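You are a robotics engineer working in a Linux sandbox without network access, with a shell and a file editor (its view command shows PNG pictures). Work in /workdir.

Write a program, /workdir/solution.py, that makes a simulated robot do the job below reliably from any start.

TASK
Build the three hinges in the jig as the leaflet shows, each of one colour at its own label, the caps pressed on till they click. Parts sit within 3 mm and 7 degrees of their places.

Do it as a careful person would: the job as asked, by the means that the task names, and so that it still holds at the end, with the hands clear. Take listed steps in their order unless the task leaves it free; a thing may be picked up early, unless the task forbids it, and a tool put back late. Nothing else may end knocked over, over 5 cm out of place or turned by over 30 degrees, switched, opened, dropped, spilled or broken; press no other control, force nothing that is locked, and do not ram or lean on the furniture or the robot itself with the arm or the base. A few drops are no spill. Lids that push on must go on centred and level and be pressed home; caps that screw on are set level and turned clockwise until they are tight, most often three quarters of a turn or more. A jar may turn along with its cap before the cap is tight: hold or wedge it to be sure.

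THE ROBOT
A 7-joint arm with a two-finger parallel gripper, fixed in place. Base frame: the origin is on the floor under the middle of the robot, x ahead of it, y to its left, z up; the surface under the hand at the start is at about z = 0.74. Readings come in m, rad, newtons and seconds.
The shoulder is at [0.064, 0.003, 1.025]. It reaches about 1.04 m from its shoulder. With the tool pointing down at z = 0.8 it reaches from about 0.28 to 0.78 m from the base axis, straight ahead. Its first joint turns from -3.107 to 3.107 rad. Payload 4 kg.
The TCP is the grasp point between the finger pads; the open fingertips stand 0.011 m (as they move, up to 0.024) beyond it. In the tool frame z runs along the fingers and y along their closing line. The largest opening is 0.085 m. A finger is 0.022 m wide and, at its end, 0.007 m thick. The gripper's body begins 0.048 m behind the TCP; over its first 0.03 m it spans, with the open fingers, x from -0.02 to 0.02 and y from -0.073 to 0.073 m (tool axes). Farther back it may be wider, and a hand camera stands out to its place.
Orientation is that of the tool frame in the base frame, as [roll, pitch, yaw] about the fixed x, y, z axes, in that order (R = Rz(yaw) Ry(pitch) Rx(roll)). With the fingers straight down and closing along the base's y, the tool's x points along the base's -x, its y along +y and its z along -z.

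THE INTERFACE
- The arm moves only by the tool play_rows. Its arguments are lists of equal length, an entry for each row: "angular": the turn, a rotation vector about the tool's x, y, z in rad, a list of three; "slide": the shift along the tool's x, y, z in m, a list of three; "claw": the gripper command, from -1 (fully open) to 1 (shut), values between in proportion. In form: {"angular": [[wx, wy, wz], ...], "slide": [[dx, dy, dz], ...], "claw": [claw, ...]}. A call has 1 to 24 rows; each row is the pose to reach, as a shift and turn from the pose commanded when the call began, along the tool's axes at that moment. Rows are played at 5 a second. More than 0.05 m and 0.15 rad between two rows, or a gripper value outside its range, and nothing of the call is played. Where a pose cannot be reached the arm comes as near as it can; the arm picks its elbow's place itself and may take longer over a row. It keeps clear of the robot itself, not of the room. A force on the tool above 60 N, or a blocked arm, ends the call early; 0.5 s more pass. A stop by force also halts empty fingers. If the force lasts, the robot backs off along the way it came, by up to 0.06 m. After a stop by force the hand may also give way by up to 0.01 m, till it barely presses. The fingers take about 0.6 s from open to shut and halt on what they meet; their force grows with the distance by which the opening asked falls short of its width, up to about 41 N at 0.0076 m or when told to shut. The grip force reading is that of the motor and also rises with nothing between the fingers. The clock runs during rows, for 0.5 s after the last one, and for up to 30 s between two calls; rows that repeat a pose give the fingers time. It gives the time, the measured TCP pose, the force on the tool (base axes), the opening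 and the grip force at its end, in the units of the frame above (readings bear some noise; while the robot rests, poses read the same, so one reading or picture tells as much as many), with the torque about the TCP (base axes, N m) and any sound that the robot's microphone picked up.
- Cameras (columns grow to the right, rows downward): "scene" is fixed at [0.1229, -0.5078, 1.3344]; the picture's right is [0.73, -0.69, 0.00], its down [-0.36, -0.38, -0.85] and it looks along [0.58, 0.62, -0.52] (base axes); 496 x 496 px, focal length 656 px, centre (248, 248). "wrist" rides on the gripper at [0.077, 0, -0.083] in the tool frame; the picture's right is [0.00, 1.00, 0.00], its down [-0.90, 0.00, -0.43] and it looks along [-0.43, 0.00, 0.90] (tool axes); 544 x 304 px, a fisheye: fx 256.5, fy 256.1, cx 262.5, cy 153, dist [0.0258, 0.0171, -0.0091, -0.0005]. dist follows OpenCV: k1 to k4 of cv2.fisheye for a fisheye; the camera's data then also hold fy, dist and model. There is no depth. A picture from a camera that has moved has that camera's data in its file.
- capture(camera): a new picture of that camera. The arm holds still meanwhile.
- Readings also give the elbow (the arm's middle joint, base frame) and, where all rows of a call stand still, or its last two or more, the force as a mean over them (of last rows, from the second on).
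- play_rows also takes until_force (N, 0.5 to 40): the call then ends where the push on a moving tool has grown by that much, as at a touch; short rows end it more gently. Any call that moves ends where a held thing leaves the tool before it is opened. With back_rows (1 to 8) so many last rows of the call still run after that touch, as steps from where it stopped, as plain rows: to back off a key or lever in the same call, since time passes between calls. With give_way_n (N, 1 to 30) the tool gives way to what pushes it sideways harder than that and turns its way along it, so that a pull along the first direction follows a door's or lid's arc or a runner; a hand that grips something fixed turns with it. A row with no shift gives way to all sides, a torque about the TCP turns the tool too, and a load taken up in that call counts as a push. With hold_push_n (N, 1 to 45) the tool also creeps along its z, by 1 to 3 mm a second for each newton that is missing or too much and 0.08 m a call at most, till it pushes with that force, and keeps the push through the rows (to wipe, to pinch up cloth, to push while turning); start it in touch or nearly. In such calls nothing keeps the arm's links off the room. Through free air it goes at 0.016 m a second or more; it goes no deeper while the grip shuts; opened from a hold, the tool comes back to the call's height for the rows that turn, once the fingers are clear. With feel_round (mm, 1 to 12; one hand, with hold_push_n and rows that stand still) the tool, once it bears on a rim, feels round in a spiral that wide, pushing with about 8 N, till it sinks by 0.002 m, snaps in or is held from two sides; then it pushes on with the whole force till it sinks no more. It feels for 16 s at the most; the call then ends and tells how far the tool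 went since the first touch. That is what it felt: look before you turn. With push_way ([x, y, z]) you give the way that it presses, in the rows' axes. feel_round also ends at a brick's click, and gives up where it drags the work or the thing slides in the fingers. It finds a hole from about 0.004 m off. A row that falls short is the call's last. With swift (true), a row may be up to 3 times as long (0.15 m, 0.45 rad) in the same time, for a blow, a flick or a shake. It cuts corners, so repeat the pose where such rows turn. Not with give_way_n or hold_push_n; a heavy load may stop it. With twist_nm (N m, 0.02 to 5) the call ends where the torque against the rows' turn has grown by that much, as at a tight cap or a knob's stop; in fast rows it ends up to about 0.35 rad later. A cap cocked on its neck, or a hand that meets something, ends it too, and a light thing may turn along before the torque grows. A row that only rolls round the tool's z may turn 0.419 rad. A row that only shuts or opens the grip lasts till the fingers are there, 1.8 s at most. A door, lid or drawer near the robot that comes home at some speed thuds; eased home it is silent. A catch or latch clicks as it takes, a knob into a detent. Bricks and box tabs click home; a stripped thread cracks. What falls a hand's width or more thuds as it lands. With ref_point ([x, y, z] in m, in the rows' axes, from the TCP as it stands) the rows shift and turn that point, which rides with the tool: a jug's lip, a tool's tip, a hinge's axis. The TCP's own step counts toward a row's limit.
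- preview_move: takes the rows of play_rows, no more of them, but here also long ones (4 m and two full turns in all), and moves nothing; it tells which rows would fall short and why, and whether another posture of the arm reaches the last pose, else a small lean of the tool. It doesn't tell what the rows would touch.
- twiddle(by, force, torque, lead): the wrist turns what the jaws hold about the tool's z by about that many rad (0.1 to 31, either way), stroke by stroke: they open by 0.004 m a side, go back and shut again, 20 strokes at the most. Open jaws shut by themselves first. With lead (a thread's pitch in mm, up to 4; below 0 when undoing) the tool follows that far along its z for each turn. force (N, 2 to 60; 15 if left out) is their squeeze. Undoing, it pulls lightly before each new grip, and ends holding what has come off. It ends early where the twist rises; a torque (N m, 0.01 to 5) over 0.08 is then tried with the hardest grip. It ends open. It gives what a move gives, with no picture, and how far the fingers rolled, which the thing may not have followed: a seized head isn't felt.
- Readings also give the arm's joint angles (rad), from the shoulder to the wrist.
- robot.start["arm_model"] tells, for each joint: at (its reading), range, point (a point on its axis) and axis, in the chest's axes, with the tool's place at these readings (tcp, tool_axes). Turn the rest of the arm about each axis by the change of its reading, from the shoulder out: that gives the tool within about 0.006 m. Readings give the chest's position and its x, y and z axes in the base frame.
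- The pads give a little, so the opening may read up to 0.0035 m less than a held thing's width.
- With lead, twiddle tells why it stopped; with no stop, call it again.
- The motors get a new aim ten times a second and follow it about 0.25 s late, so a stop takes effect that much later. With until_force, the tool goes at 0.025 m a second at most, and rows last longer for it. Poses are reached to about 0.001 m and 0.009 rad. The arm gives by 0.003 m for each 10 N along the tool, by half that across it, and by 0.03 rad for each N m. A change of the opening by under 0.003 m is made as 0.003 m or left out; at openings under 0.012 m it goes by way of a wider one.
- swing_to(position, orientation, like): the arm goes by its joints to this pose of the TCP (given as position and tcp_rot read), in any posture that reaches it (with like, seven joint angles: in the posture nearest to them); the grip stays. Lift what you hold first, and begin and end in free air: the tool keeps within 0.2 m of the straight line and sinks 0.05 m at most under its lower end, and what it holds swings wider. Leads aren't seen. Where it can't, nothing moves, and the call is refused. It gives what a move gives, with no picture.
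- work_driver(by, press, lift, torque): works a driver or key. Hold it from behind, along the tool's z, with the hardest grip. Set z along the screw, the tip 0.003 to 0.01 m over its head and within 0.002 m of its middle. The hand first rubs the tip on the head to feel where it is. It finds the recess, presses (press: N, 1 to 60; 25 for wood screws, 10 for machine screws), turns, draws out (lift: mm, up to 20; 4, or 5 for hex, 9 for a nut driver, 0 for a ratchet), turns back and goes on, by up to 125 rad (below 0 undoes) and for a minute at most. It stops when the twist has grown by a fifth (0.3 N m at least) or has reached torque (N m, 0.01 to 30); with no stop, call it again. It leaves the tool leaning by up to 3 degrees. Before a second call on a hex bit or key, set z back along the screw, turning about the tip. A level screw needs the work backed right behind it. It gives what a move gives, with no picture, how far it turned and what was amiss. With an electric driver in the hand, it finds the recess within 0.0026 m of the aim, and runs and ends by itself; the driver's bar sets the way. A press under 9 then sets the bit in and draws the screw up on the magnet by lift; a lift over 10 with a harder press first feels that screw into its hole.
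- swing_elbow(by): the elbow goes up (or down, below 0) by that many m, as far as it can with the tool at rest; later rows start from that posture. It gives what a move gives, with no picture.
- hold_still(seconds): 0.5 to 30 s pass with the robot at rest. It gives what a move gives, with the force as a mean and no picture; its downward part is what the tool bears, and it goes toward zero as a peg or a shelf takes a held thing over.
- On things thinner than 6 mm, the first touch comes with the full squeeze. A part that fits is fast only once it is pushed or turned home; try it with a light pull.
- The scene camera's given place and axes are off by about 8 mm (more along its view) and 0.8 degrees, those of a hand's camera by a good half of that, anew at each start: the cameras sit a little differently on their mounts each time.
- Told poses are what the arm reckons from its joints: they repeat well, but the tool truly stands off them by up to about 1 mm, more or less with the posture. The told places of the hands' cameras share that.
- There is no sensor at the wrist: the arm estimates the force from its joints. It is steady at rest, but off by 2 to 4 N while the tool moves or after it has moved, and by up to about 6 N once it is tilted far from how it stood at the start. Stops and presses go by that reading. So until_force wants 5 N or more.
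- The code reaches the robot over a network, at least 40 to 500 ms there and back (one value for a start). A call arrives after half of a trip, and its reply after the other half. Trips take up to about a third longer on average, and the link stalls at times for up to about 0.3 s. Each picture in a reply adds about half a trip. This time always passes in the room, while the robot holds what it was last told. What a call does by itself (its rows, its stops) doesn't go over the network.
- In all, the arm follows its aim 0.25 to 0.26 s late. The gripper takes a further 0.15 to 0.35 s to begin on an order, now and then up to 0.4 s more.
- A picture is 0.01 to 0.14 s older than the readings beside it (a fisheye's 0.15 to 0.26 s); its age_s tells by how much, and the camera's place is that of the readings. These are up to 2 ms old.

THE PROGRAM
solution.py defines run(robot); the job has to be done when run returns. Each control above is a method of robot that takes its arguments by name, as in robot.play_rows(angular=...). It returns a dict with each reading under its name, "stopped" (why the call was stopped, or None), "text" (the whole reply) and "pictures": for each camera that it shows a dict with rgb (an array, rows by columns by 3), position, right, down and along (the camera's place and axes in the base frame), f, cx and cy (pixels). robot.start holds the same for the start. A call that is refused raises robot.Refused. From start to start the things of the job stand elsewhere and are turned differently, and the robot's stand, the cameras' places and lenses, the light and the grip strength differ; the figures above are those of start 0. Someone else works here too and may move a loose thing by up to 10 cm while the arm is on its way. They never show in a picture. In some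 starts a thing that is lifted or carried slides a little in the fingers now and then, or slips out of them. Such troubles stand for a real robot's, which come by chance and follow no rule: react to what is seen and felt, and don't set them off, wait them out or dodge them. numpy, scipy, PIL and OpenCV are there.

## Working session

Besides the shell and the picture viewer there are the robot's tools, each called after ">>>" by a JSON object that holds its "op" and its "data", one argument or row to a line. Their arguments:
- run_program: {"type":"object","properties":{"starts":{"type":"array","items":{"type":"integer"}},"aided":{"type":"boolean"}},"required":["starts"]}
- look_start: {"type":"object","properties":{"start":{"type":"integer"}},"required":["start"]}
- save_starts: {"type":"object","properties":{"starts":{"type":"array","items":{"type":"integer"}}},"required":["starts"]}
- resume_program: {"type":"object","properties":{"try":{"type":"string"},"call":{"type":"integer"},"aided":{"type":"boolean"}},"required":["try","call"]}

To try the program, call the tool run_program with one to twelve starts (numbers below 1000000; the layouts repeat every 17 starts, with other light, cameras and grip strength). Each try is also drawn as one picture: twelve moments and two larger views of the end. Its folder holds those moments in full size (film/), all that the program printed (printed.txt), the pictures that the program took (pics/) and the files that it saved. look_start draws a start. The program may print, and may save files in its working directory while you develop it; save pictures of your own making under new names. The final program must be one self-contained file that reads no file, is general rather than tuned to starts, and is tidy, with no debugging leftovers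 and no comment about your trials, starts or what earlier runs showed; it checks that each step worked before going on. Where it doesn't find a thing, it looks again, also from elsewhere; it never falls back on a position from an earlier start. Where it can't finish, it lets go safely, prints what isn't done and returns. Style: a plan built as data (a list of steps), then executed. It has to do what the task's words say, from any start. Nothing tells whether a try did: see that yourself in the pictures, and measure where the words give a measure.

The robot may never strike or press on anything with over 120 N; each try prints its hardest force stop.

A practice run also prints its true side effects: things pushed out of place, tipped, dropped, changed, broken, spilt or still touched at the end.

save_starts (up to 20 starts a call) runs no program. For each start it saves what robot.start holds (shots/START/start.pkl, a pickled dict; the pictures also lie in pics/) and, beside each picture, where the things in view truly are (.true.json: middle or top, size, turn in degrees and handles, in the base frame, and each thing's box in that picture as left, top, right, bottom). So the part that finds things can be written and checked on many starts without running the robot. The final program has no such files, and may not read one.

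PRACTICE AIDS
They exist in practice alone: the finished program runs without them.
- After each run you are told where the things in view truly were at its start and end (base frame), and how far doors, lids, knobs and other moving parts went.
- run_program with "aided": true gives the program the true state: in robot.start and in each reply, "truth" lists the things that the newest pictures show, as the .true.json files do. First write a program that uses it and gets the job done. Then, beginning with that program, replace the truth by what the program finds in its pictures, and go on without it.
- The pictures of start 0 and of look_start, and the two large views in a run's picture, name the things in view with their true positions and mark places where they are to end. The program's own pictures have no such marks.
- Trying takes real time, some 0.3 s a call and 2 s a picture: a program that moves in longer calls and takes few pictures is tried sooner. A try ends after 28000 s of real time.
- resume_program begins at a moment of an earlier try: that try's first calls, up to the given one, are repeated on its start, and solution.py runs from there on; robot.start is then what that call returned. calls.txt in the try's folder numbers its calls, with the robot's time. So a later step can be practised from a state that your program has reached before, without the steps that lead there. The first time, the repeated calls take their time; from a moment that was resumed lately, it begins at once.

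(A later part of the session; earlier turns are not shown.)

```bash
cd /workdir && cat src/d_vision.py
```

```text
# ---------------------------------------------------------------- pictures

FAINT = 4.0     # grey levels per pixel of an edge that is only just told from grain


def sample(image, pixels, mode=cv2.INTER_LINEAR):
    """The image's values at an array of (column, row) places."""
    places = pixels.astype(np.float32).reshape(len(pixels), -1, 2)
    return cv2.remap(image, places, None, mode).reshape(*pixels.shape[:-1], -1)


def edge_field(image):
    """The direction across the edges, doubled, with a length near 1 on clear ones."""
    across, down = (cv2.Sobel(image, cv2.CV_32F, *order, scale=1 / 8) for order in ((1, 0), (0, 1)))
    aa, dd, ad = (across ** 2).sum(2), (down ** 2).sum(2), (across * down).sum(2)
    around = 0.5 * (aa + dd + cv2.GaussianBlur(aa + dd, (0, 0), 1.5))
    return np.dstack([aa - dd, 2 * ad]) / (around + FAINT ** 2)[..., None]


def doubled(normals):
    x, y = normals.T
    return np.c_[x * x - y * y, 2 * x * y]


class Thing:
    """Something on the bench. A part in its holder is seen together with it."""

    def __init__(self, kind, where, holder=False, shape=None):
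        self.kind, self.pose, self.holder, self.own_shape = kind, where, holder, shape or SHAPES[kind]
        self.paint, self.hinge, self.placed = None, None, False

    @property
    def shape(self):
        return IN_HOLDER[self.kind] if self.holder else self.own_shape

    @property
    def middle(self):
        return moved(self.pose, self.shape.middle)

    def bare_holder(self):
        return Thing(self.kind + ' holder', self.pose)

    def points(self):
        return moved(self.pose, self.shape.skin)

    def distance(self, points):
        return self.shape.distance(moved(inv(self.pose), points))

    def hides(self, points, eye, swell=-0.06):
        inverse = inv(self.pose)
        return self.shape.hides(moved(inverse, points), moved(inverse, eye), swell)


class View:
    """A picture, with the places of the camera and the hand that go with it."""

    def __init__(self, picture, mount=np.eye(4), opening=None, doubt=1.0):
        self.picture, self.doubt = picture, doubt
        self.image = cv2.GaussianBlur(picture['rgb'].astype(np.float32), (0, 0), 0.6)
        self.field = edge_field(self.image)
        axes = np.array([picture[name] for name in ('right', 'down', 'along')]).T
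        told = pose(Rotation.from_matrix(axes).as_matrix(), 1e3 * np.array(picture['position']))
        self.tool, self.camera = told @ inv(CAMERA), told @ mount
        self.hand = opening is not None and Thing('hand', self.tool, shape=Shape(fingers(opening), spacing=20))

    @property
    def eye(self):
        return self.camera[:3, 3]

    def pixels(self, points):
        lens = self.picture
        x, y, z = ((points - self.eye) @ self.camera[:3, :3]).T
        off_axis = np.hypot(x, y) + 1e-9
        angle = np.minimum(np.arctan2(off_axis, z), 1.3)
        spread_out = angle * np.polyval([*lens['dist'][::-1], 1], angle ** 2) if 'dist' in lens else np.tan(angle)
        scale = spread_out / off_axis
        return np.c_[lens['cx'] + lens['f'] * scale * x, lens['cy'] + lens.get('fy', lens['f']) * scale * y]

    def sees(self, points):
        pixels = self.pixels(points)
        seen = ((pixels > 4) & (pixels < np.array(self.image.shape[1::-1]) - 5)).all(1)
        if self.hand:
            seen &= unit(points - self.eye) @ self.camera[:3, 2] > 0.6
            seen[seen] = ~self.hand.hides(points[seen], self.eye, self.doubt)
        return seen

    def trace(self, thing, scenery):
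        """The thing's visible edges: points, pixels, normals, and pixels across per mm of shift."""
        edges = moved_edge(thing.pose, thing.shape.edges(moved(inv(thing.pose), self.eye)))
        edges = edges[self.sees(edges[:, :3])]
        sight = unit(thing.middle - self.eye)
        for other in scenery:
            aside = norm(np.cross(other.middle - self.eye, sight))
            if other is not thing and aside < other.shape.radius + thing.shape.radius:
                edges = edges[~other.hides(edges[:, :3], self.eye)]
        points = edges[:, :3]
        pixels = self.pixels(points)
        slopes = np.stack([self.pixels(points + 0.1 * axis) - pixels for axis in np.eye(3)], -1) / 0.1
        along = np.einsum('nij,nj->ni', slopes, edges[:, 3:])
        normals = unit(along)[:, ::-1] * (-1, 1)
        clear = norm(along, axis=1) > 0.25 * norm(slopes, axis=(1, 2))
        return points[clear], pixels[clear], normals[clear], np.einsum('ni,nij->nj', normals, slopes)[clear]

    def nearest_edges(self, pixels, normals, span):
        """How far along each normal the likeliest edge lies, and how clear it is (0..1)."""
        steps = np.arange(-span - 1, span + 1.01, 0.5)
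        places = pixels[:, None] + normals[:, None] * steps[:, None]
        sideways = normals[:, None, ::-1] * (-1, 1)
        profile = sum(sample(self.image, places + k * sideways, cv2.INTER_CUBIC) for k in (-0.8, 0, 0.8)) / 3
        slope = norm(profile[:, 2:] - profile[:, :-2], axis=2)
        before, here, after, steps = slope[:, :-2], slope[:, 1:-1], slope[:, 2:], steps[2:-2]
        appeal = ((here > before) & (here >= after)) * np.sqrt(here) * np.exp(-(steps / span) ** 2)
        best = np.arange(len(pixels)), appeal.argmax(1)
        before, here, after, found = before[best], here[best], after[best], appeal[best] > 0
        offsets = steps[best[1]] + found * 0.25 * (before - after) / np.minimum(before - 2 * here + after, -1e-6)
        return offsets, found * here ** 2 / (here ** 2 + (1.5 * FAINT) ** 2)

    def agreement(self, pixels, normals):
        """How well the picture shows edges with these normals at these pixels (-1..1)."""
        return np.clip((sample(self.field, pixels) * doubled(normals)).sum(-1), -1, 1)

    def unexplained(self, things):
        """The edge field, blanked where the things are."""
        known = np.zeros(self.field.shape[:2], np.uint8)
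        for thing in things:
            cv2.fillConvexPoly(known, cv2.convexHull(self.pixels(thing.points()).round().astype(np.int32)), 1)
        return self.field * (cv2.dilate(known, np.ones((5, 5))) == 0)[..., None]

    def news(self, earlier, things):
        """A view of the edges that neither the things nor an earlier view from the same place account for."""
        points = moved(self.camera, lattice((-150, 0, 150), (-100, 0, 100), [280]))
        warp, _ = cv2.estimateAffine2D(earlier.pixels(points), self.pixels(points), method=cv2.LMEDS)
        before = cv2.warpAffine(norm(earlier.field, axis=2), warp, self.field.shape[1::-1])
        news = copy.copy(self)
        news.image = np.maximum(norm(self.unexplained(things), axis=2) - cv2.dilate(before, np.ones((3, 3))) - 0.2, 0)
        return news


# ---------------------------------------------------------------- fitting
# How far a fit may go: shifts along, then turns about, the axes of a frame.

RESTING = (6, 6, 0.01, 1e-4, 1e-4, 0.2)
LEVEL = (6, 6, 6, 1e-4, 1e-4, 0.2)
FREE = (6, 6, 6, 0.3, 0.3, 0.3)
MOUNT_PLAY = (5, 5, 5, 0.01, 0.01, 0.01)
Evidence = namedtuple('Evidence', 'share weight')


def levers(points, slopes, frame):
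    """Pixels across the edges for each shift and turn of the points in a frame."""
    return np.c_[slopes @ frame[:3, :3], np.cross(points - frame[:3, 3], slopes) @ frame[:3, :3]]


def fit(things, views, scenery, freedom, spans=(3, 2, 1.5, 1.5), frame=None, calibrate=False):
    """Moves the things, and when calibrating the camera on its mount, till the edges match.

    Returns the change of the mount.
    """
    frames = [shift(*thing.middle) if frame is None else frame for thing in things]
    starts, cameras = [thing.pose for thing in things], [view.camera for view in views]
    stiffness = np.r_[np.tile(freedom, len(things)), MOUNT_PLAY if calibrate else [1e-9] * 6] ** -2.0
    state = np.zeros(len(stiffness))
    for span in spans:
        system, pull = np.diag(stiffness), -stiffness * state
        for (i, thing), view in itertools.product(enumerate(things), views):
            points, pixels, normals, slopes = view.trace(thing, scenery)
            if len(points) < 8:
                continue
            offsets, clearness = view.nearest_edges(pixels, normals, span)
            weights = 3 * clearness / (1 + (offsets / (0.45 * span)) ** 2) ** 2
            weights[points[:, 2] < thing.points()[:, 2].min() + 1] *= 0.2    # shadows blur the foot
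            rows = np.c_[levers(points, slopes, frames[i]), -levers(points, slopes, view.camera)]
            index = np.r_[6 * i:6 * i + 6, -6:0]
            system[np.ix_(index, index)] += rows.T @ (rows * weights[:, None])
            pull[index] += rows.T @ (weights * offsets)
        state += np.linalg.solve(system, pull)
        for i, thing in enumerate(things):
            thing.pose = frames[i] @ twist(state[6 * i:6 * i + 6]) @ inv(frames[i]) @ starts[i]
        for view, camera in zip(views, cameras):
            view.camera = camera @ twist(state[-6:])
    return twist(state[-6:])


def align(thing, views, scenery, ranges, frame=None):
    """Tries a grid of shifts and turns, one range for each of the six, and keeps the best."""
    frame = shift(*thing.middle) if frame is None else frame
    steps = [np.linspace(-size, size, 2 * math.ceil(size / grain) + 1)
             for size, grain in zip(ranges, [0.9] * 3 + [0.045] * 3)]
    trials = np.array(list(itertools.product(*steps)))
    scores = -0.04 * ((trials / np.maximum(ranges, 1e-9)) ** 2).sum(1)
    for view in views:
        points, pixels, normals, slopes = view.trace(thing, scenery)
        if len(points) >= 8:
            across = trials @ levers(points, slopes, frame).T
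            scores += view.agreement(pixels + normals * across[..., None], normals).mean(1)
    thing.pose = frame @ twist(trials[scores.argmax()]) @ inv(frame) @ thing.pose


def evidence(thing, views, scenery):
    """The share of the thing's edges that the pictures bear out, and its weight in mm of edge."""
    marks = []
    for view in views:
        points, pixels, normals, _ = view.trace(thing, scenery)
        if len(points) >= 8:
            offsets, clearness = view.nearest_edges(pixels, normals, 1.5)
            marks.append(view.agreement(pixels, normals) * (clearness > 0) * np.exp(-(offsets / 1.1) ** 2))
    if not marks:
        return Evidence(0.0, 0.0)
    share = np.concatenate(marks).mean()
    return Evidence(share, (share - 0.22) * thing.shape.spacing * np.mean([len(m) for m in marks]))


class Blot:
    """What stands out around a place in a picture, mainly by its hue, which shadows and glints leave alone."""

    def __init__(self, view, place, others):
        self.eye, sight, xs = view.eye, place - view.eye, np.arange(-23, 23.1, 1.0)
        points = moved(shift(*place + 0.2 * sight) @ facing(sight), lattice(xs, xs, [0]))
        points = points[view.sees(points)]
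        for other in others:
            if norm(np.cross(other.middle - place, unit(sight))) < other.shape.radius + 35:
                points = points[~other.hides(points, view.eye, 1.5)]
        self.points = points
        if len(points):
            tints = np.log(sample(view.image, view.pixels(points)) + 12)
            tints -= 0.85 * tints.mean(1, keepdims=True)
            oddness = norm(tints - np.median(tints, 0), axis=1)
            self.oddness = np.minimum(oddness, np.percentile(oddness, 92))

    def match(self, thing):
        """The correlation of the blot with the thing's silhouette."""
        inside = thing.hides(self.points, self.eye, -0.5)
        return np.corrcoef(inside, self.oddness)[0, 1] if 50 < inside.sum() < len(inside) - 50 else 0.0


def blot_match(thing, blots):
    return np.mean([blot.match(thing) for blot in blots] or [0.0])


def fit_silhouette(thing, blots, reach=0):
    """Turns and shifts a cap on its floor till it covers the blots best."""
    def stepped(x, y, yaw):
        other, middle = copy.copy(thing), moved(thing.pose, CAP_BALL * UP)
        other.pose = shift(x, y) @ shift(*middle) @ turn('z', yaw) @ shift(*-middle) @ thing.pose
        return other

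    all_round = [(0, 0, yaw) for yaw in np.linspace(0, 2 * PI, 18, endpoint=False)]
    rounds = [lattice(np.arange(-reach, reach + 1, 4), np.arange(-reach, reach + 1, 4), [0]), all_round]
    rounds += [np.outer((0, -size, size), axis)
               for size in (2, 1.2, 1, 0.6, 0.4, 0.3, 0.2) for axis in np.diag([1, 1, 0.13])]
    for steps in rounds:
        thing.pose = max((stepped(*step) for step in steps), key=lambda other: blot_match(other, blots)).pose


def best_views(point, views, count):
    """The nearest views that show the point."""
    return sorted((view for view in views if view.sees(point[None])[0]), key=lambda view: norm(view.eye - point))[:count]


def paint(points, views, scenery=()):
    """The typical red, green and blue of the points."""
    colours = [np.zeros((1, 3))]
    for view in views:
        seen = points[view.sees(points)]
        for thing in scenery:
            seen = seen[~thing.hides(seen, view.eye)]
        if len(seen):
            colours.append(sample(view.image, view.pixels(seen)))
    return np.median(np.vstack(colours), 0) + 1


def colour_gap(a, b):
    """How unlike two colours are; the hue counts for more than the brightness."""
    ratio = np.log(a / b)
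    return ratio.mean() ** 2 + (ratio[0] - ratio[2]) ** 2


def upper_side(thing):
    """Points on the thing as it is seen from above, away from its outline."""
    radius = thing.shape.radius
    xs = np.arange(-radius, radius, 1.0)
    starts = thing.middle + lattice(xs, xs, [100])
    local, down = moved(inv(thing.pose), starts), np.tile(-thing.pose[2, :3], (len(starts), 1))
    spans = [solid.span(local, down, 0) for solid in thing.own_shape.solids]
    depth = np.min([np.where(leave > enter, enter, np.inf) for enter, leave in spans], 0)
    inside = ndimage.binary_erosion(np.isfinite(depth).reshape(len(xs), -1), iterations=2).ravel()
    return starts[inside] - np.outer(depth[inside], UP)


# ---------------------------------------------------------------- searching

class Chart:
    """The pictures redrawn from straight above, over a rectangle of the bench."""

    def __init__(self, views, frame, half_length, half_width, spacing=1.3):
        self.views, self.frame, self.spacing = views, pose(frame[:3, :3], frame[:3, 3] * (1, 1, 0)), spacing
        xs, ys = np.arange(-half_length, half_length, spacing), np.arange(-half_width, half_width, spacing)
        self.places = moved(self.frame, lattice(xs, ys, [0])).reshape(len(xs), len(ys), 3).swapaxes(0, 1)
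        self.fields = {}

    def blend(self, height, transform=np.asarray):
        """A mean of the pictures at this height that favours those from above, and where there is one."""
        coarse = cv2.resize(self.places, None, fx=1 / 6, fy=1 / 6, interpolation=cv2.INTER_AREA) + height * UP
        points, total, weights = coarse.reshape(-1, 3), 0, 1e-9
        for view in self.views:
            weight = view.sees(points) * np.maximum(unit(view.eye - points)[:, 2], 0) ** 12
            if weight.any():
                pixels = view.pixels(self.places.reshape(-1, 3) + height * UP).reshape(*self.places.shape[:2], 2)
                weight = cv2.resize(weight.reshape(coarse.shape[:2]), pixels.shape[1::-1])[..., None]
                total, weights = total + weight * transform(sample(view.image, pixels)), weights + weight
        return (total / weights).astype(np.float32), weights[..., 0] > 1e-7

    def largest(self, mask):
        """The places that make up the largest patch of the mask."""
        labels, _ = ndimage.label(ndimage.binary_closing(ndimage.binary_opening(mask, iterations=2), iterations=2))
        return self.places[(labels > 0) & (labels == np.bincount(labels[labels > 0], minlength=1).argmax())]

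    def rectangle(self, height, test):
        """The pose, length and width of the largest patch whose colours pass the test."""
        colours, seen = self.blend(height)
        places = self.largest(seen & test(*colours.transpose(2, 0, 1)))
        if not len(places):
            return shift(), 0, 0
        (x, y), (length, width), degrees = cv2.minAreaRect(places[:, :2].astype(np.float32))
        yaw = math.radians(degrees) + (PI / 2 if length < width else 0)
        return shift(x, y, height) @ turn('z', yaw), max(length, width), min(length, width)

    def matches(self, shape, rest, floor, level, turns):
        """Poses at which the shape's outline, level mm above the floor, shows, the clearest first."""
        height = 4 * round((floor + level) / 4)
        if height not in self.fields:
            self.fields[height] = cv2.GaussianBlur(self.blend(height, edge_field)[0], (0, 0), 0.6)
        middle = moved(rest, shape.middle) * (1, 1, 0)
        rest = shift(*-middle) @ rest
        edges = moved_edge(rest, shape.edges(moved(inv(rest), 280 * UP)))
        edges = edges[(abs(edges[:, 2] - level) < 5.5) & (abs(edges[:, 5]) < 0.6)]
        reach = math.ceil(norm(edges[:, :2], axis=1).max() / self.spacing) + 1
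        field = cv2.copyMakeBorder(self.fields[height], *[reach] * 4, cv2.BORDER_CONSTANT)
        best, best_yaws = np.zeros((2, *self.places.shape[:2]))
        for yaw in np.linspace(0, 2 * PI, turns, endpoint=False):
            edge = moved_edge(turn('z', yaw), edges)
            columns, rows = np.round(edge[:, :2] / self.spacing).astype(int).T + reach
            template = np.zeros((2 * reach + 1, 2 * reach + 1, 2), np.float32)
            np.add.at(template, (rows, columns), -doubled(unit(edge[:, 3:5])) / len(edge))
            score = cv2.matchTemplate(field, template, cv2.TM_CCORR)
            best_yaws[score > best], best = yaw, np.maximum(score, best)
        return [shift(*self.places[peak] + floor * UP) @ pose(self.frame[:3, :3]) @ turn('z', best_yaws[peak]) @ rest
                for peak in peaks(best, 11, 0.35)]


def peaks(scores, size, least):
    """The local maxima of an array, the highest first."""
    found = np.argwhere((scores == ndimage.maximum_filter(scores, size)) & (scores > least))
    return sorted(map(tuple, found), key=lambda peak: -scores[peak])


def attitudes(kind):
    """Turns that cover the ways in which a part can lie, if its two ends are taken as alike."""
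    count, spins = (90, 24) if kind in LEAVES else (250, 1)
    ways = [turn('z', 2.4 * k) @ turn('y', math.acos(1 - k / count)) for k in range(count + 1)]
    return [where for way in ways for where in yaws(way, spins)]


def search_around(kind, spots, views, known, count):
    """Tries a part in every attitude with its lowest point level with each of the spots, and keeps the best."""
    fields = [cv2.GaussianBlur(view.unexplained(known), (0, 0), 2.2) for view in views]
    shape, centre, trials = SHAPES[kind], spots.mean(0), []
    for attitude in attitudes(kind):
        thing = Thing(kind, shift(*centre) @ attitude @ shift(*-shape.middle))
        lift = (centre[2] - thing.points()[:, 2].min()) * UP
        thing.pose, scores = shift(*lift) @ thing.pose, np.zeros(len(spots))
        for view, field in zip(views, fields):
            edges = moved_edge(thing.pose, shape.edges(moved(inv(thing.pose), view.eye)))[::2]
            pixels, offsets = view.pixels(edges[:, :3]), view.pixels(spots + lift) - view.pixels(thing.middle[None])
            along = unit(view.pixels(edges[:, :3] + edges[:, 3:]) - pixels)
            scores -= sample(field, pixels + offsets[:, None]).reshape(len(spots), -1) @ doubled(along).ravel() / len(edges) ** 0.7
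        thing.pose = shift(*spots[scores.argmax()] - centre) @ thing.pose
        trials.append((scores.max(), thing))
    return [thing for _, thing in sorted(trials, key=lambda trial: -trial[0])[:count]]
```

```bash
cd /workdir && cat src/e_bench.py
```

```text
# ---------------------------------------------------------------- the bench

HINGES = range(len(POCKETS))
COLOURED = LEAVES + ('cap',)
# The share of its edges that has to show. Shiny round parts mirror the floor and show few.
LEAST_SHARE = {'square leaf': 0.33, 'round leaf': 0.33, 'pin': 0.29, 'washer': 0.4, 'cap': 0.2, 'cap holder': 0.5}
LEAFLET_LEAN = turn('x', -0.47)
CLUTTER_HEIGHT = 35.0


def is_blue(red, green, blue):
    return (blue > 1.5 * red + 5) & (blue > 1.25 * green)


def is_green(red, green, blue):
    return (green > 1.3 * red + 5) & (green > 1.1 * blue)


def is_upright(thing):
    return thing.pose[2, 2] > math.cos(0.05)


def end_over_end(thing):
    middle = shift(z=thing.own_shape.middle[2])
    return thing.pose @ middle @ turn('x', PI) @ inv(middle)


def overlap(a, b):
    apart = norm(a.middle - b.middle)
    return apart < a.shape.radius + b.shape.radius and (
        apart < 11 or (a.distance(b.points()) < -0.3).mean() + (b.distance(a.points()) < -0.3).mean() > 0.04)


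class Bench:
    """What is known of the things on the table."""

    def __init__(self):
        self.board = self.jig = self.leaflet = None
        self.parts, self.holders, self.labels, self.clutter = [], [], [], np.zeros((0, 3))
        self.hints = []     # places that are worth a close look

    @property
    def slabs(self):
        return [slab for slab in (self.board, self.jig) if slab]

    @property
    def scenery(self):
        return self.slabs[1:] + self.holders + self.parts

    @property
    def floors(self):
        """The heights of the table, the board and the jig."""
        return self.board.pose[2, 3] + np.array([-BOARD_THICKNESS, 0, JIG_HEIGHT])

    def floor(self, points):
        """The height of the floor under each of the points."""
        over = [(abs(moved(inv(slab.pose), points)[:, :2]) < slab.shape.bounds.high[:2]).all(1) for slab in self.slabs]
        return self.floors[np.sum(over, 0)]

    def placed(self, kind, hinge):
        return next((part for part in self.parts if part.placed and (part.kind, part.hinge) == (kind, hinge)), None)

    def remove(self, part):
        """The part is taken away; its holder stays."""
        self.parts.remove(part)
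        if part.holder:
            self.holders.append(part.bare_holder())
        part.holder = False

    def add(self, part, where, host):
        part.pose, part.holder = where, host in self.holders
        self.parts.append(part)
        if part.holder:
            self.holders.remove(host)

    def loose(self, kind, hinge):
        parts = [part for part in self.parts if part.kind == kind and not part.placed and part.hinge in (None, hinge)]
        return min(parts, key=lambda part: part.hinge is None, default=None)

    def doubt(self, part):
        """The part counts as unknown till it has had a close look."""
        self.parts.remove(part)
        self.hints.append(part.middle)

    def chart(self, views, margin, spacing):
        return Chart(views, self.board.pose, *self.board.shape.bounds.high[:2] + margin, spacing)

    def find_board(self, chart):
        """The board's frame has x along it and y away from the robot."""
        height = self.jig.pose[2, 3] if self.jig else TABLE_HEIGHT + BOARD_THICKNESS
        where, length, width = chart.rectangle(height, is_blue)
        if width < 100:
            raise Trouble('the board is not in sight')
        if where[:2, 1] @ where[:2, 3] < 0:
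            where = where @ turn('z', PI)
        slab = Box((-length / 2, length / 2), (-width / 2, width / 2), (-BOARD_THICKNESS, 0))
        self.board = Thing('board', where, shape=Shape([slab], spacing=20))
        # Till the leaflet is seen, the hand keeps away from the back of the board.
        self.leaflet = Thing('leaflet', where @ shift(0, width / 2 + 15, -BOARD_THICKNESS) @ LEAFLET_LEAN)

    def spot_jig(self, views):
        """The rough pose of the jig, which may be the wrong way round."""
        where, length, _ = self.chart(views, 20, 2).rectangle(self.floors[2], is_green)
        if not 270 < length < 330:
            raise Trouble('the jig is not in sight')
        return where @ shift(z=-JIG_HEIGHT)

    def find_jig(self, rough, views):
        """Fits the jig to each view alone, and then together with the camera's mount, which it returns."""
        trials = []
        for where in yaws(rough, 2):
            singles = [Thing('jig', where) for _ in views]
            for jig, view in zip(singles, views):
                align(jig, [view], [], (18, 18, 0, 0, 0, 0))
                fit([jig], [view], [], LEVEL, (6, 5, 4, 3, 2, 1.5))
            rows = np.vstack([np.c_[np.eye(3), -view.camera[:3, :3]] for view in views])
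            place, offset = np.linalg.lstsq(rows, np.ravel([jig.pose[:3, 3] for jig in singles]), None)[0].reshape(2, 3)
            jig = Thing('jig', pose(singles[0].pose[:3, :3], place))
            tried = [View(view.picture, shift(*offset), WIDEST, 6) for view in views]
            mount = shift(*offset) @ fit([jig], tried, [], LEVEL, (7, 6, 5, 4, 3, 2, 2, 1.5, 1.5), calibrate=True)
            trials.append(([evidence(jig, [view], []).share for view in tried], jig, mount))
        shares, jig, mount = max(trials, key=lambda trial: sum(trial[0]))
        if min(shares) < 0.45:
            raise Trouble('the jig does not show clearly')
        self.jig = jig
        return mount

    def read_labels(self, views):
        swatch = lattice(np.arange(-18, 0, 2), np.arange(-29, -18, 2), [POCKET_DEPTH])
        swatches = [moved(self.jig.pose @ pocket, swatch) for pocket in POCKETS]
        self.labels = [paint(points, best_views(points[0], views, 4)) for points in swatches]

    def find_surroundings(self, views):
        """Finds the leaflet, and marks whatever else stands on the table as clutter."""
        chart = self.chart(views, 150, 3)
        colours, seen = chart.blend(self.floors[0])
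        local = moved(inv(self.board.pose), chart.places)
        beside, behind = (local[..., :2] - self.board.shape.bounds.high[:2]).transpose(2, 0, 1)
        outside = (abs(local[..., :2]) - self.board.shape.bounds.high[:2]).max(2)
        off_board = seen & (outside > 8)
        tint = np.log((colours + 1) / (np.median(colours[off_board & (outside < 50)], 0) + 1))
        bright = off_board & (tint[..., 0] > 0.27)
        odd = ndimage.binary_opening(bright | off_board & (np.ptp(tint, axis=2) > 0.3), iterations=2)
        self.clutter = chart.places[::3, ::3][odd[::3, ::3]] + self.floors[0] * UP

        sheet = chart.largest(bright & (behind > 0) & (behind < 110) & (outside == behind))
        if len(sheet):
            x, y, _ = moved(inv(self.board.pose), sheet).T
            left, right = sheet[(y + 0.12 * x).argmin()], sheet[(y - 0.12 * x).argmin()]
            foot = shift(*(left + right) / 2 + self.floors[0] * UP) @ turn('z', bearing(right - left))
            leaflet = Thing('leaflet', foot @ LEAFLET_LEAN)
            fit([leaflet], views, [], (6, 6, 0.01, 0.03, 1e-4, 0.05), (6, 4, 3, 2, 1.5), foot)
            if norm(right - left) > 300 and angle_between(foot[:3, 0], self.board.pose[:3, 0]) < 0.15:
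                self.leaflet = leaflet

    def besides(self, thing):
        return [other for other in self.scenery if other is not thing]

    def blots(self, thing, views):
        others = [other for other in self.holders + self.parts if norm(other.middle - thing.middle) > 11]
        return [Blot(view, thing.middle, others) for view in views]

    def refine(self, thing, views):
        """Fits a thing that rests on its floor. The yaw of a lying cap shows best in its silhouette."""
        if thing.kind == 'cap' and not is_upright(thing):
            fit_silhouette(thing, self.blots(thing, views))
        else:
            fit([thing], views, self.scenery, RESTING)

    def settle(self, part, views):
        """Fits a part that may lean."""
        fit([part], views, self.scenery, FREE, (8, 6, 5, 4, 3, 3, 2, 2, 1.5, 1.5))
        gap = (part.points()[:, 2] - self.floor(part.points())).min()
        if abs(gap) < 3:
            part.pose = shift(z=-gap) @ part.pose

    def judge(self, thing, views):
        """The evidence for a thing, less what an empty holder or a long straight edge would explain."""
        found = evidence(thing, views, self.scenery)
        if thing.holder:
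            bare = evidence(thing.bare_holder(), views, self.besides(thing))
            if bare.share > 0.6 and bare.weight > found.weight:
                return Evidence(0.0, 0.0)
        if thing.kind == 'cap':
            match = blot_match(thing, self.blots(thing, views))
            return Evidence(found.share + match - 0.7, found.weight + 200 * (match - 0.92))
        if thing.kind == 'pin' and abs(thing.pose[2, 2]) < 0.5:
            beyond = [Thing('pin', thing.pose @ shift(z=z)) for z in (-50, 50)]
            echo = max(0, *[evidence(other, views, self.scenery).share for other in beyond])
            return Evidence(found.share - echo, found.weight * (1 - echo / max(found.share, 0.1)))
        return found

    def lacks(self, kind, holder=False):
        """Whether one more thing of the kind, and its holder too, can be on the bench."""
        kinds = [thing.kind for thing in self.parts + self.holders]
        kinds += [part.kind + ' holder' for part in self.parts if part.holder]
        return all(kinds.count(name) < len(HINGES) for name in [kind] + [kind + ' holder'] * holder)

    @property
    def complete(self):
        return not any(map(self.lacks, PINCHES))

    def is_vacant(self, thing):
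        x, y, _ = moved(inv(self.leaflet.pose), thing.middle)
        on_leaflet = abs(x) < self.leaflet.shape.bounds.high[0] and y > -8
        return not on_leaflet and not any(overlap(thing, other) for other in self.holders + self.parts)

    def resting(self, chart):
        """Guesses at the things that are lacking, in each way of resting, at the likeliest places of the chart."""
        guesses = []
        for rest in RESTS:
            for floor in (self.floors[1:2] if rest.holder else self.floors) if self.lacks(rest.kind, rest.holder) else ():
                shape = Thing(rest.kind, rest.pose, rest.holder).shape
                things = (Thing(rest.kind, where, rest.holder)
                          for where in chart.matches(shape, rest.pose, floor, rest.level, rest.turns))
                guesses += itertools.islice((thing for thing in things if self.is_vacant(thing)
                                             and (self.floor(thing.points()) == floor).mean() > 0.3), 14)
        for thing in guesses:
            self.refine(thing, best_views(thing.middle, chart.views, 4))
        return guesses

    def leaning(self, kind, place, views):
        """Guesses at a part that lies in any way near the place."""
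        xs = np.arange(-24, 25, 3)
        floors = np.unique(self.floor(place + 1.8 * lattice(xs, xs, [0])))
        if kind == 'cap':
            guesses = [Thing(kind, shift(*(place - moved(where, SHAPES[kind].middle))[:2], floor) @ where)
                       for floor in floors for where in (shift(), LYING_CAP)]
            for thing in guesses:
                for reach in (16, 4):
                    fit_silhouette(thing, self.blots(thing, views), reach)
            return guesses
        guesses = search_around(kind, place * (1, 1, 0) + lattice(xs, xs, floors), views, self.holders + self.parts, 40)
        for thing in guesses:
            self.settle(thing, views)
        return guesses

    def match_labels(self, kind):
        """Gives the loose parts of a kind the hinges whose labels they match, if they all match one."""
        loose = [part for part in self.parts if part.kind == kind and not part.placed]
        free = set(HINGES) - {part.hinge for part in self.parts if part.kind == kind and part.placed}
        gaps = {hinges: [colour_gap(part.paint, self.labels[hinge]) for part, hinge in zip(loose, hinges)]
                for hinges in itertools.permutations(free, len(loose))}
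        best = min(gaps, key=lambda hinges: sum(gaps[hinges]))
        if max(gaps[best]) > 1.0:
            return False
        for part, hinge in zip(loose, best):
            part.hinge = hinge
        return True

    def ranked(self, things, views, strictness=1.0):
        """The things that the views bear out, the best attested first."""
        verdicts = [(self.judge(thing, best_views(thing.middle, views, 4)), thing) for thing in things]
        return [thing for found, thing in sorted(verdicts, key=lambda verdict: -verdict[0].weight)
                if found.share > strictness * LEAST_SHARE[thing.kind]]

    def accept(self, things, views):
        """Takes the things as found, in their order, as long as their kind is lacking."""
        for thing in things:
            if self.lacks(thing.kind, thing.holder) and self.is_vacant(thing):
                thing.paint = paint(upper_side(thing), best_views(thing.middle, views, 4))
                group = self.holders if thing.kind.endswith('holder') else self.parts
                group.append(thing)
                if is_blue(*thing.paint) or is_green(*thing.paint) or (
                        thing.kind in COLOURED and not self.match_labels(thing.kind)):
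                    group.pop()

    def hint_at(self, guesses, views):
        """Hints at the first few places where guesses are left over. On the plain board, faint ones count too."""
        guesses = [thing for thing in guesses if self.lacks(thing.kind) and self.is_vacant(thing)]
        on_board = [thing for thing in guesses if self.board.distance(thing.middle[None]) < 45]
        limit = len(self.hints) + 4
        for thing in self.ranked(guesses, views) + self.ranked(on_board, views, 0.6):
            if len(self.hints) < limit and all(norm((thing.middle - hint)[:2]) > 25 for hint in self.hints):
                self.hints.append(thing.middle)

    def find_parts(self, views, margin):
        """Takes the parts that clearly stand upright as found, and hints at the others."""
        guesses = self.resting(self.chart(views, margin, 1.3))
        self.accept(self.ranked(guesses, views), views)
        for part in list(self.parts):
            if not is_upright(part) or not self.ranked([part], views, 1.2):
                self.doubt(part)
        self.hint_at(guesses, views)

    def recheck(self, views):
        """Forgets the loose parts that no longer show in their places."""
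        loose = [part for part in self.parts if not part.placed]
        self.parts = [part for part in self.parts if part.placed] + self.ranked(loose, views)

    def changes(self, views, earlier):
        """The places where something has come since the earlier views, the plainest first."""
        chart = self.chart([view.news(before, self.holders + self.parts) for view, before in zip(views, earlier)], 150, 2)
        scores = cv2.GaussianBlur(chart.blend(self.floors[1] + 10)[0], (0, 0), 5)
        return [chart.places[peak] for peak in peaks(scores, 21, 0.004)]

    def recognise(self, place, views):
        """Finds the parts that close views show near a place."""
        guesses = self.resting(Chart(views, shift(*place), 45, 45))
        for kind in filter(self.lacks, PINCHES):
            guesses += self.leaning(kind, place, views)
        guesses = self.ranked(guesses, views)[:12]
        flipped = [Thing(thing.kind, end_over_end(thing)) for thing in guesses if thing.kind in LEAVES]
        self.accept(self.ranked(guesses + flipped, views, 1.3), views)
```

```bash
cd /workdir && cat src/f_planner.py
```

```text
# ---------------------------------------------------------------- planning

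GAPE = 14.0         # how much wider than a part the fingers open
HOVER = 55.0        # how high above a grasp the hand stops to look
MARGIN = 4.0        # what the body of the hand keeps from things
SET_DOWN_COST = 3.0

# A pinch closes along the y axis of its frame, which is given in the part's frame.
Pinch = namedtuple('Pinch', 'frame width cost')
# A grip is the tool's pose in the part's frame.
Grasp = namedtuple('Grasp', 'grip width cost')
# A place is where a part is let go: how deep it goes in, and into or onto which host.
Place = namedtuple('Place', 'pose depth host', defaults=(0.0, None))
Move = namedtuple('Move', 'cost grasp start place', defaults=(None, None, None))


def leaf_pinches(tip, height, slope):
    """Across the knuckle; from end to end; and lengthwise, for a leaf that stands or lies on either face."""
    middle, length, lengthwise = (tip - KNUCKLE) / 2, tip + KNUCKLE, turn('z', PI / 2)
    return ([Pinch(shift(z=27) @ turn('z', skew), 2 * KNUCKLE, abs(skew)) for skew in (0, -0.24, 0.24, -0.48, 0.48)]
            + [Pinch(shift(5, 0, LEAF_HEIGHT / 2) @ turn('x', PI / 2), LEAF_HEIGHT, 0.5),
               Pinch(shift(middle, 0, height) @ lengthwise, length, 1.0)]
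            + [Pinch(turn('z', face * slope) @ shift(middle, -face * 4.8, height) @ lengthwise, length, 1.5)
               for face in (-1, 1)])


PINCHES = {
    'square leaf': leaf_pinches(44.8, 27, 0.147),
    'round leaf': leaf_pinches(39.7, 18, 0.169),
    'pin': [Pinch(shift(z=38), 7.8, 0), Pinch(shift(z=45), 7.8, 0.2)],
    'washer': [Pinch(shift(z=3.5), 17.6, 0)],
    'cap': [Pinch(shift(z=13.8), 17.5, 0)],
}


@functools.cache
def hand_boxes(opening, margin):
    """The hand as arrays of low and high corners, all corners, and the margin that each box keeps."""
    boxes = fingers(opening) + HAND_BODY
    margins = np.array([0, 0] + [margin - 2.5] * 4 + [margin] * len(HAND_BODY))
    return (np.array([box.low for box in boxes]), np.array([box.high for box in boxes]),
            np.vstack([box.corners() for box in boxes]), margins)


def hand_gaps(points, opening, margin):
    """How far points, in the tool's frame, stay outside the hand and its margins."""
    lows, highs, _, margins = hand_boxes(round(opening, 1), margin)
    excess = np.maximum(lows - points[:, None], points[:, None] - highs)
    return (norm(np.maximum(excess, 0), axis=2) + np.minimum(excess.max(2), 0) - margins).min(1)


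@functools.cache
def grasps_of(kind):
    """Every pinch from every side, with the part deep in the pads or near a corner of them."""
    return [Grasp(pinch.frame @ turn('y', angle) @ turn('z', flip) @ shift(aside, 0, depth - fingertip(pinch.width)),
                  pinch.width, pinch.cost + 2.5 / depth + 2 / (11 - abs(aside)))
            for pinch, angle, flip, depth, aside in itertools.product(
                PINCHES[kind], np.linspace(0, 2 * PI, 44, endpoint=False), (0, PI), (2.5, 4.5, 7, 10), (0, -4, 4, -8, 8))]


class Space:
    """The room that the hand has on the bench, leaving out the part that it handles."""

    def __init__(self, bench, handled=None, margin=MARGIN):
        self.bench, self.margin = bench, margin
        clouds = [(moved(slab.pose, slab.shape.bounds.edges(None, 4)[:, :3]), 0.5) for slab in bench.slabs]
        clouds += [(thing.points(), 0.7 if thing.placed else 2.5) for thing in bench.parts if thing is not handled]
        clouds += [(holder.points(), 0.7) for holder in bench.holders]
        if handled and handled.holder:
            clouds.append((handled.bare_holder().points(), 0.7))
        clutter = bench.clutter
        for part in bench.parts:
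            clutter = clutter[norm((clutter - part.middle)[:, :2], axis=1) > part.shape.radius + 25]
        clouds += [(bench.leaflet.points(), 8.0), (clutter + CLUTTER_HEIGHT * UP, 8.0), (clutter + 15 * UP, 8.0)]
        self.points = np.vstack([points for points, _ in clouds])
        self.halos = np.concatenate([np.full(len(points), halo) for points, halo in clouds])

    def crowding(self, tool, opening):
        """0 where the hand is well clear, up to 1 where it only just fits, and infinite where it does not."""
        _, _, corners, margins = hand_boxes(round(opening, 1), self.margin)
        corners = moved(tool, corners)
        if (corners[:, 2] - np.repeat(margins, 8) < self.bench.floor(corners) - 0.4).any():
            return math.inf
        points = moved(inv(tool), self.points)
        near = (abs(points[:, 0] - 18) < 98) & (abs(points[:, 1]) < 93) & (points[:, 2] < 45)
        gaps = hand_gaps(points[near], opening, self.margin) - self.halos[near]
        if gaps.min(initial=1) < 0:
            return math.inf
        return 1 - gaps[self.halos[near] > 1].min(initial=10) / 10

    def lets_pass(self, tool, opening, load=None):
        """Whether the hand, with some play, and the thing that it carries are clear of everything."""
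        if load:
            points = load.points()
            near = norm(self.points - load.middle, axis=1) < load.shape.radius + 20
            if (points[:, 2] < self.bench.floor(points) + 8).any() or (load.distance(self.points[near]) < 8).any():
                return False
        return self.crowding(tool, opening) < 0.7 and self.crowding(shift(z=-10) @ tool, opening) < math.inf

    def free_spots(self, near, count):
        """Level spots with much room around them, at an easy reach."""
        length, width, _ = self.bench.board.shape.bounds.high
        spots = moved(self.bench.board.pose, lattice(np.arange(-length, length, 20), np.arange(-width - 70, width, 20), [0]))
        spots[:, 2] = self.bench.floor(spots)
        tree = KDTree(self.points[:, :2])
        room, tall_room = tree.query(spots[:, :2])[0], KDTree(self.points[self.halos > 0.6, :2]).query(spots[:, :2])[0]
        costs = (abs(norm(spots[:, :2], axis=1) - 520) + 0.1 * norm(spots - near, axis=1) - np.minimum(tall_room, 150)
                 + 1e3 * (room < 45) + 1e3 * (spots[:, 2] > self.bench.floors[1]))
        chosen = []
        for spot in spots[costs.argsort()]:
            if all(norm(spot - other) > 90 for other in chosen):
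                chosen.append(spot)
        return [shift(*spot) for spot in chosen[:count]]


class Station:
    """The ways to hold a part at one of some places, worked out as they are asked for."""

    def __init__(self, planner, places, care=1.0):
        self.planner, self.places, self.known = planner, places, {}
        upward = np.einsum('pi,gij->gpj', [place.pose[2] for place in places], planner.grips)
        pitch, roll = np.arccos(np.clip(-upward[..., 2], -1, 1)), abs(upward[..., 1])
        self.bounds = np.where((pitch < 1.1) & (roll < 0.35), care * pitch ** 2 + 20 * roll ** 2, math.inf)

    def best(self, index):
        """The least cost of a grasp here, and the place for it."""
        if index not in self.known:
            self.known[index] = self.work_out(self.planner.grasps[index], self.bounds[index])
        return self.known[index]

    def work_out(self, grasp, bounds):
        arm, space = self.planner.arm, self.planner.space
        options = [(bound + arm.strain(place.pose @ grasp.grip), place)
                   for bound, place in zip(bounds, self.places) if bound < math.inf]
        best = math.inf, None
        for cost, place in sorted(options, key=lambda option: option[0]):
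            tool, wide = place.pose @ grasp.grip, grasp.width + GAPE
            for lift, opening in ((0, grasp.width), (0, wide), (HOVER / 2, wide), (HOVER, wide)):
                if cost < best[0]:
                    cost += space.crowding(shift(z=lift) @ tool, opening) / 2
            if cost < best[0] and arm.joints(shift(z=HOVER) @ tool) is not None:
                best = cost, place
        return best


class Planner:
    """Finds the next move of a part: to its seat, or else to where it can be gripped anew."""

    def __init__(self, arm, bench, part, margin):
        self.arm, self.bench, self.part, self.space = arm, bench, part, Space(bench, part, margin)
        self.grasps = grasps_of(part.kind)
        self.grips = np.array([grasp.grip for grasp in self.grasps])
        self.costs = np.array([grasp.cost for grasp in self.grasps])

    def alike(self, place):
        """The places that are the same to the part: a turned part may face any way."""
        return [place._replace(pose=where) for where in yaws(place.pose, 1 if self.part.kind in LEAVES else 24)]

    def fits_in_hand(self, grasp):
        return hand_gaps(moved(inv(grasp.grip), self.part.own_shape.skin), grasp.width + 0.8, 2.5).min() > 0

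    def link(self, start, end, limit=math.inf):
        """The cheapest move from one station to another."""
        leaving, arriving = self.costs + start.bounds.min(1), end.bounds.min(1)
        best = Move(limit)
        for index in (leaving + arriving).argsort():
            if leaving[index] + arriving[index] >= best.cost:
                break
            cost, source = start.best(index)
            cost += self.costs[index]
            if cost + arriving[index] < best.cost:
                extra, place = end.best(index)
                if cost + extra < best.cost and self.fits_in_hand(self.grasps[index]):
                    best = Move(cost + extra, self.grasps[index], source.pose, place)
        return best

    def set_downs(self):
        """Where the part can be stood up, and where it can be laid down."""
        kind = self.part.kind
        spots = [where for spot in self.space.free_spots(self.part.middle, 2) for where in yaws(spot, 12)]
        stands = [Place(spot) for spot in spots]
        if kind in ('pin', 'cap'):
            stands = [Place(holder.pose, holder.shape.bounds.high[2], holder)
                      for holder in self.bench.holders if holder.kind == kind + ' holder']
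        lying = [Thing(kind, spot @ rest.pose) for rest in RESTS for spot in spots
                 if rest.kind == kind and rest.pose[2, 2] < 0.5]
        return [stands, [Place(where) for thing in lying for where in (thing.pose, end_over_end(thing))]]

    def next_move(self, seat):
        """A part that stands heads for its seat; a fallen one is stood up first."""
        poses = [self.part.pose] + [end_over_end(self.part)] * (self.part.kind == 'pin' and not self.part.holder)
        start = Station(self, [place for where in poses for place in self.alike(Place(where))])
        stands = is_upright(self.part)
        goals, *detours = filter(None, [[seat] if stands else [], *self.set_downs()])
        onward = Station(self, [other for place in goals for other in self.alike(place)], care=4 if stands else 1)
        best = self.link(start, onward)
        for count, places in enumerate(detours, 1):
            toll = count * SET_DOWN_COST
            if best.cost < toll + 1:
                break
            for place in places:
                halt = Station(self, self.alike(place))
                first = self.link(start, halt, best.cost - toll)
                second = self.link(halt, onward, best.cost - toll - first.cost) if first.grasp else first
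                if second.grasp:
                    best = first._replace(cost=first.cost + second.cost + toll)
            onward = Station(self, [other for place in places for other in self.alike(place)])
        return best


def plan_move(arm, bench, part, seat=None):
    for margin in (MARGIN, MARGIN / 2, 0):
        move = Planner(arm, bench, part, margin).next_move(seat)
        if move.grasp:
            return move
    raise Trouble(f'the hand finds no way to take the {part.kind}')
```

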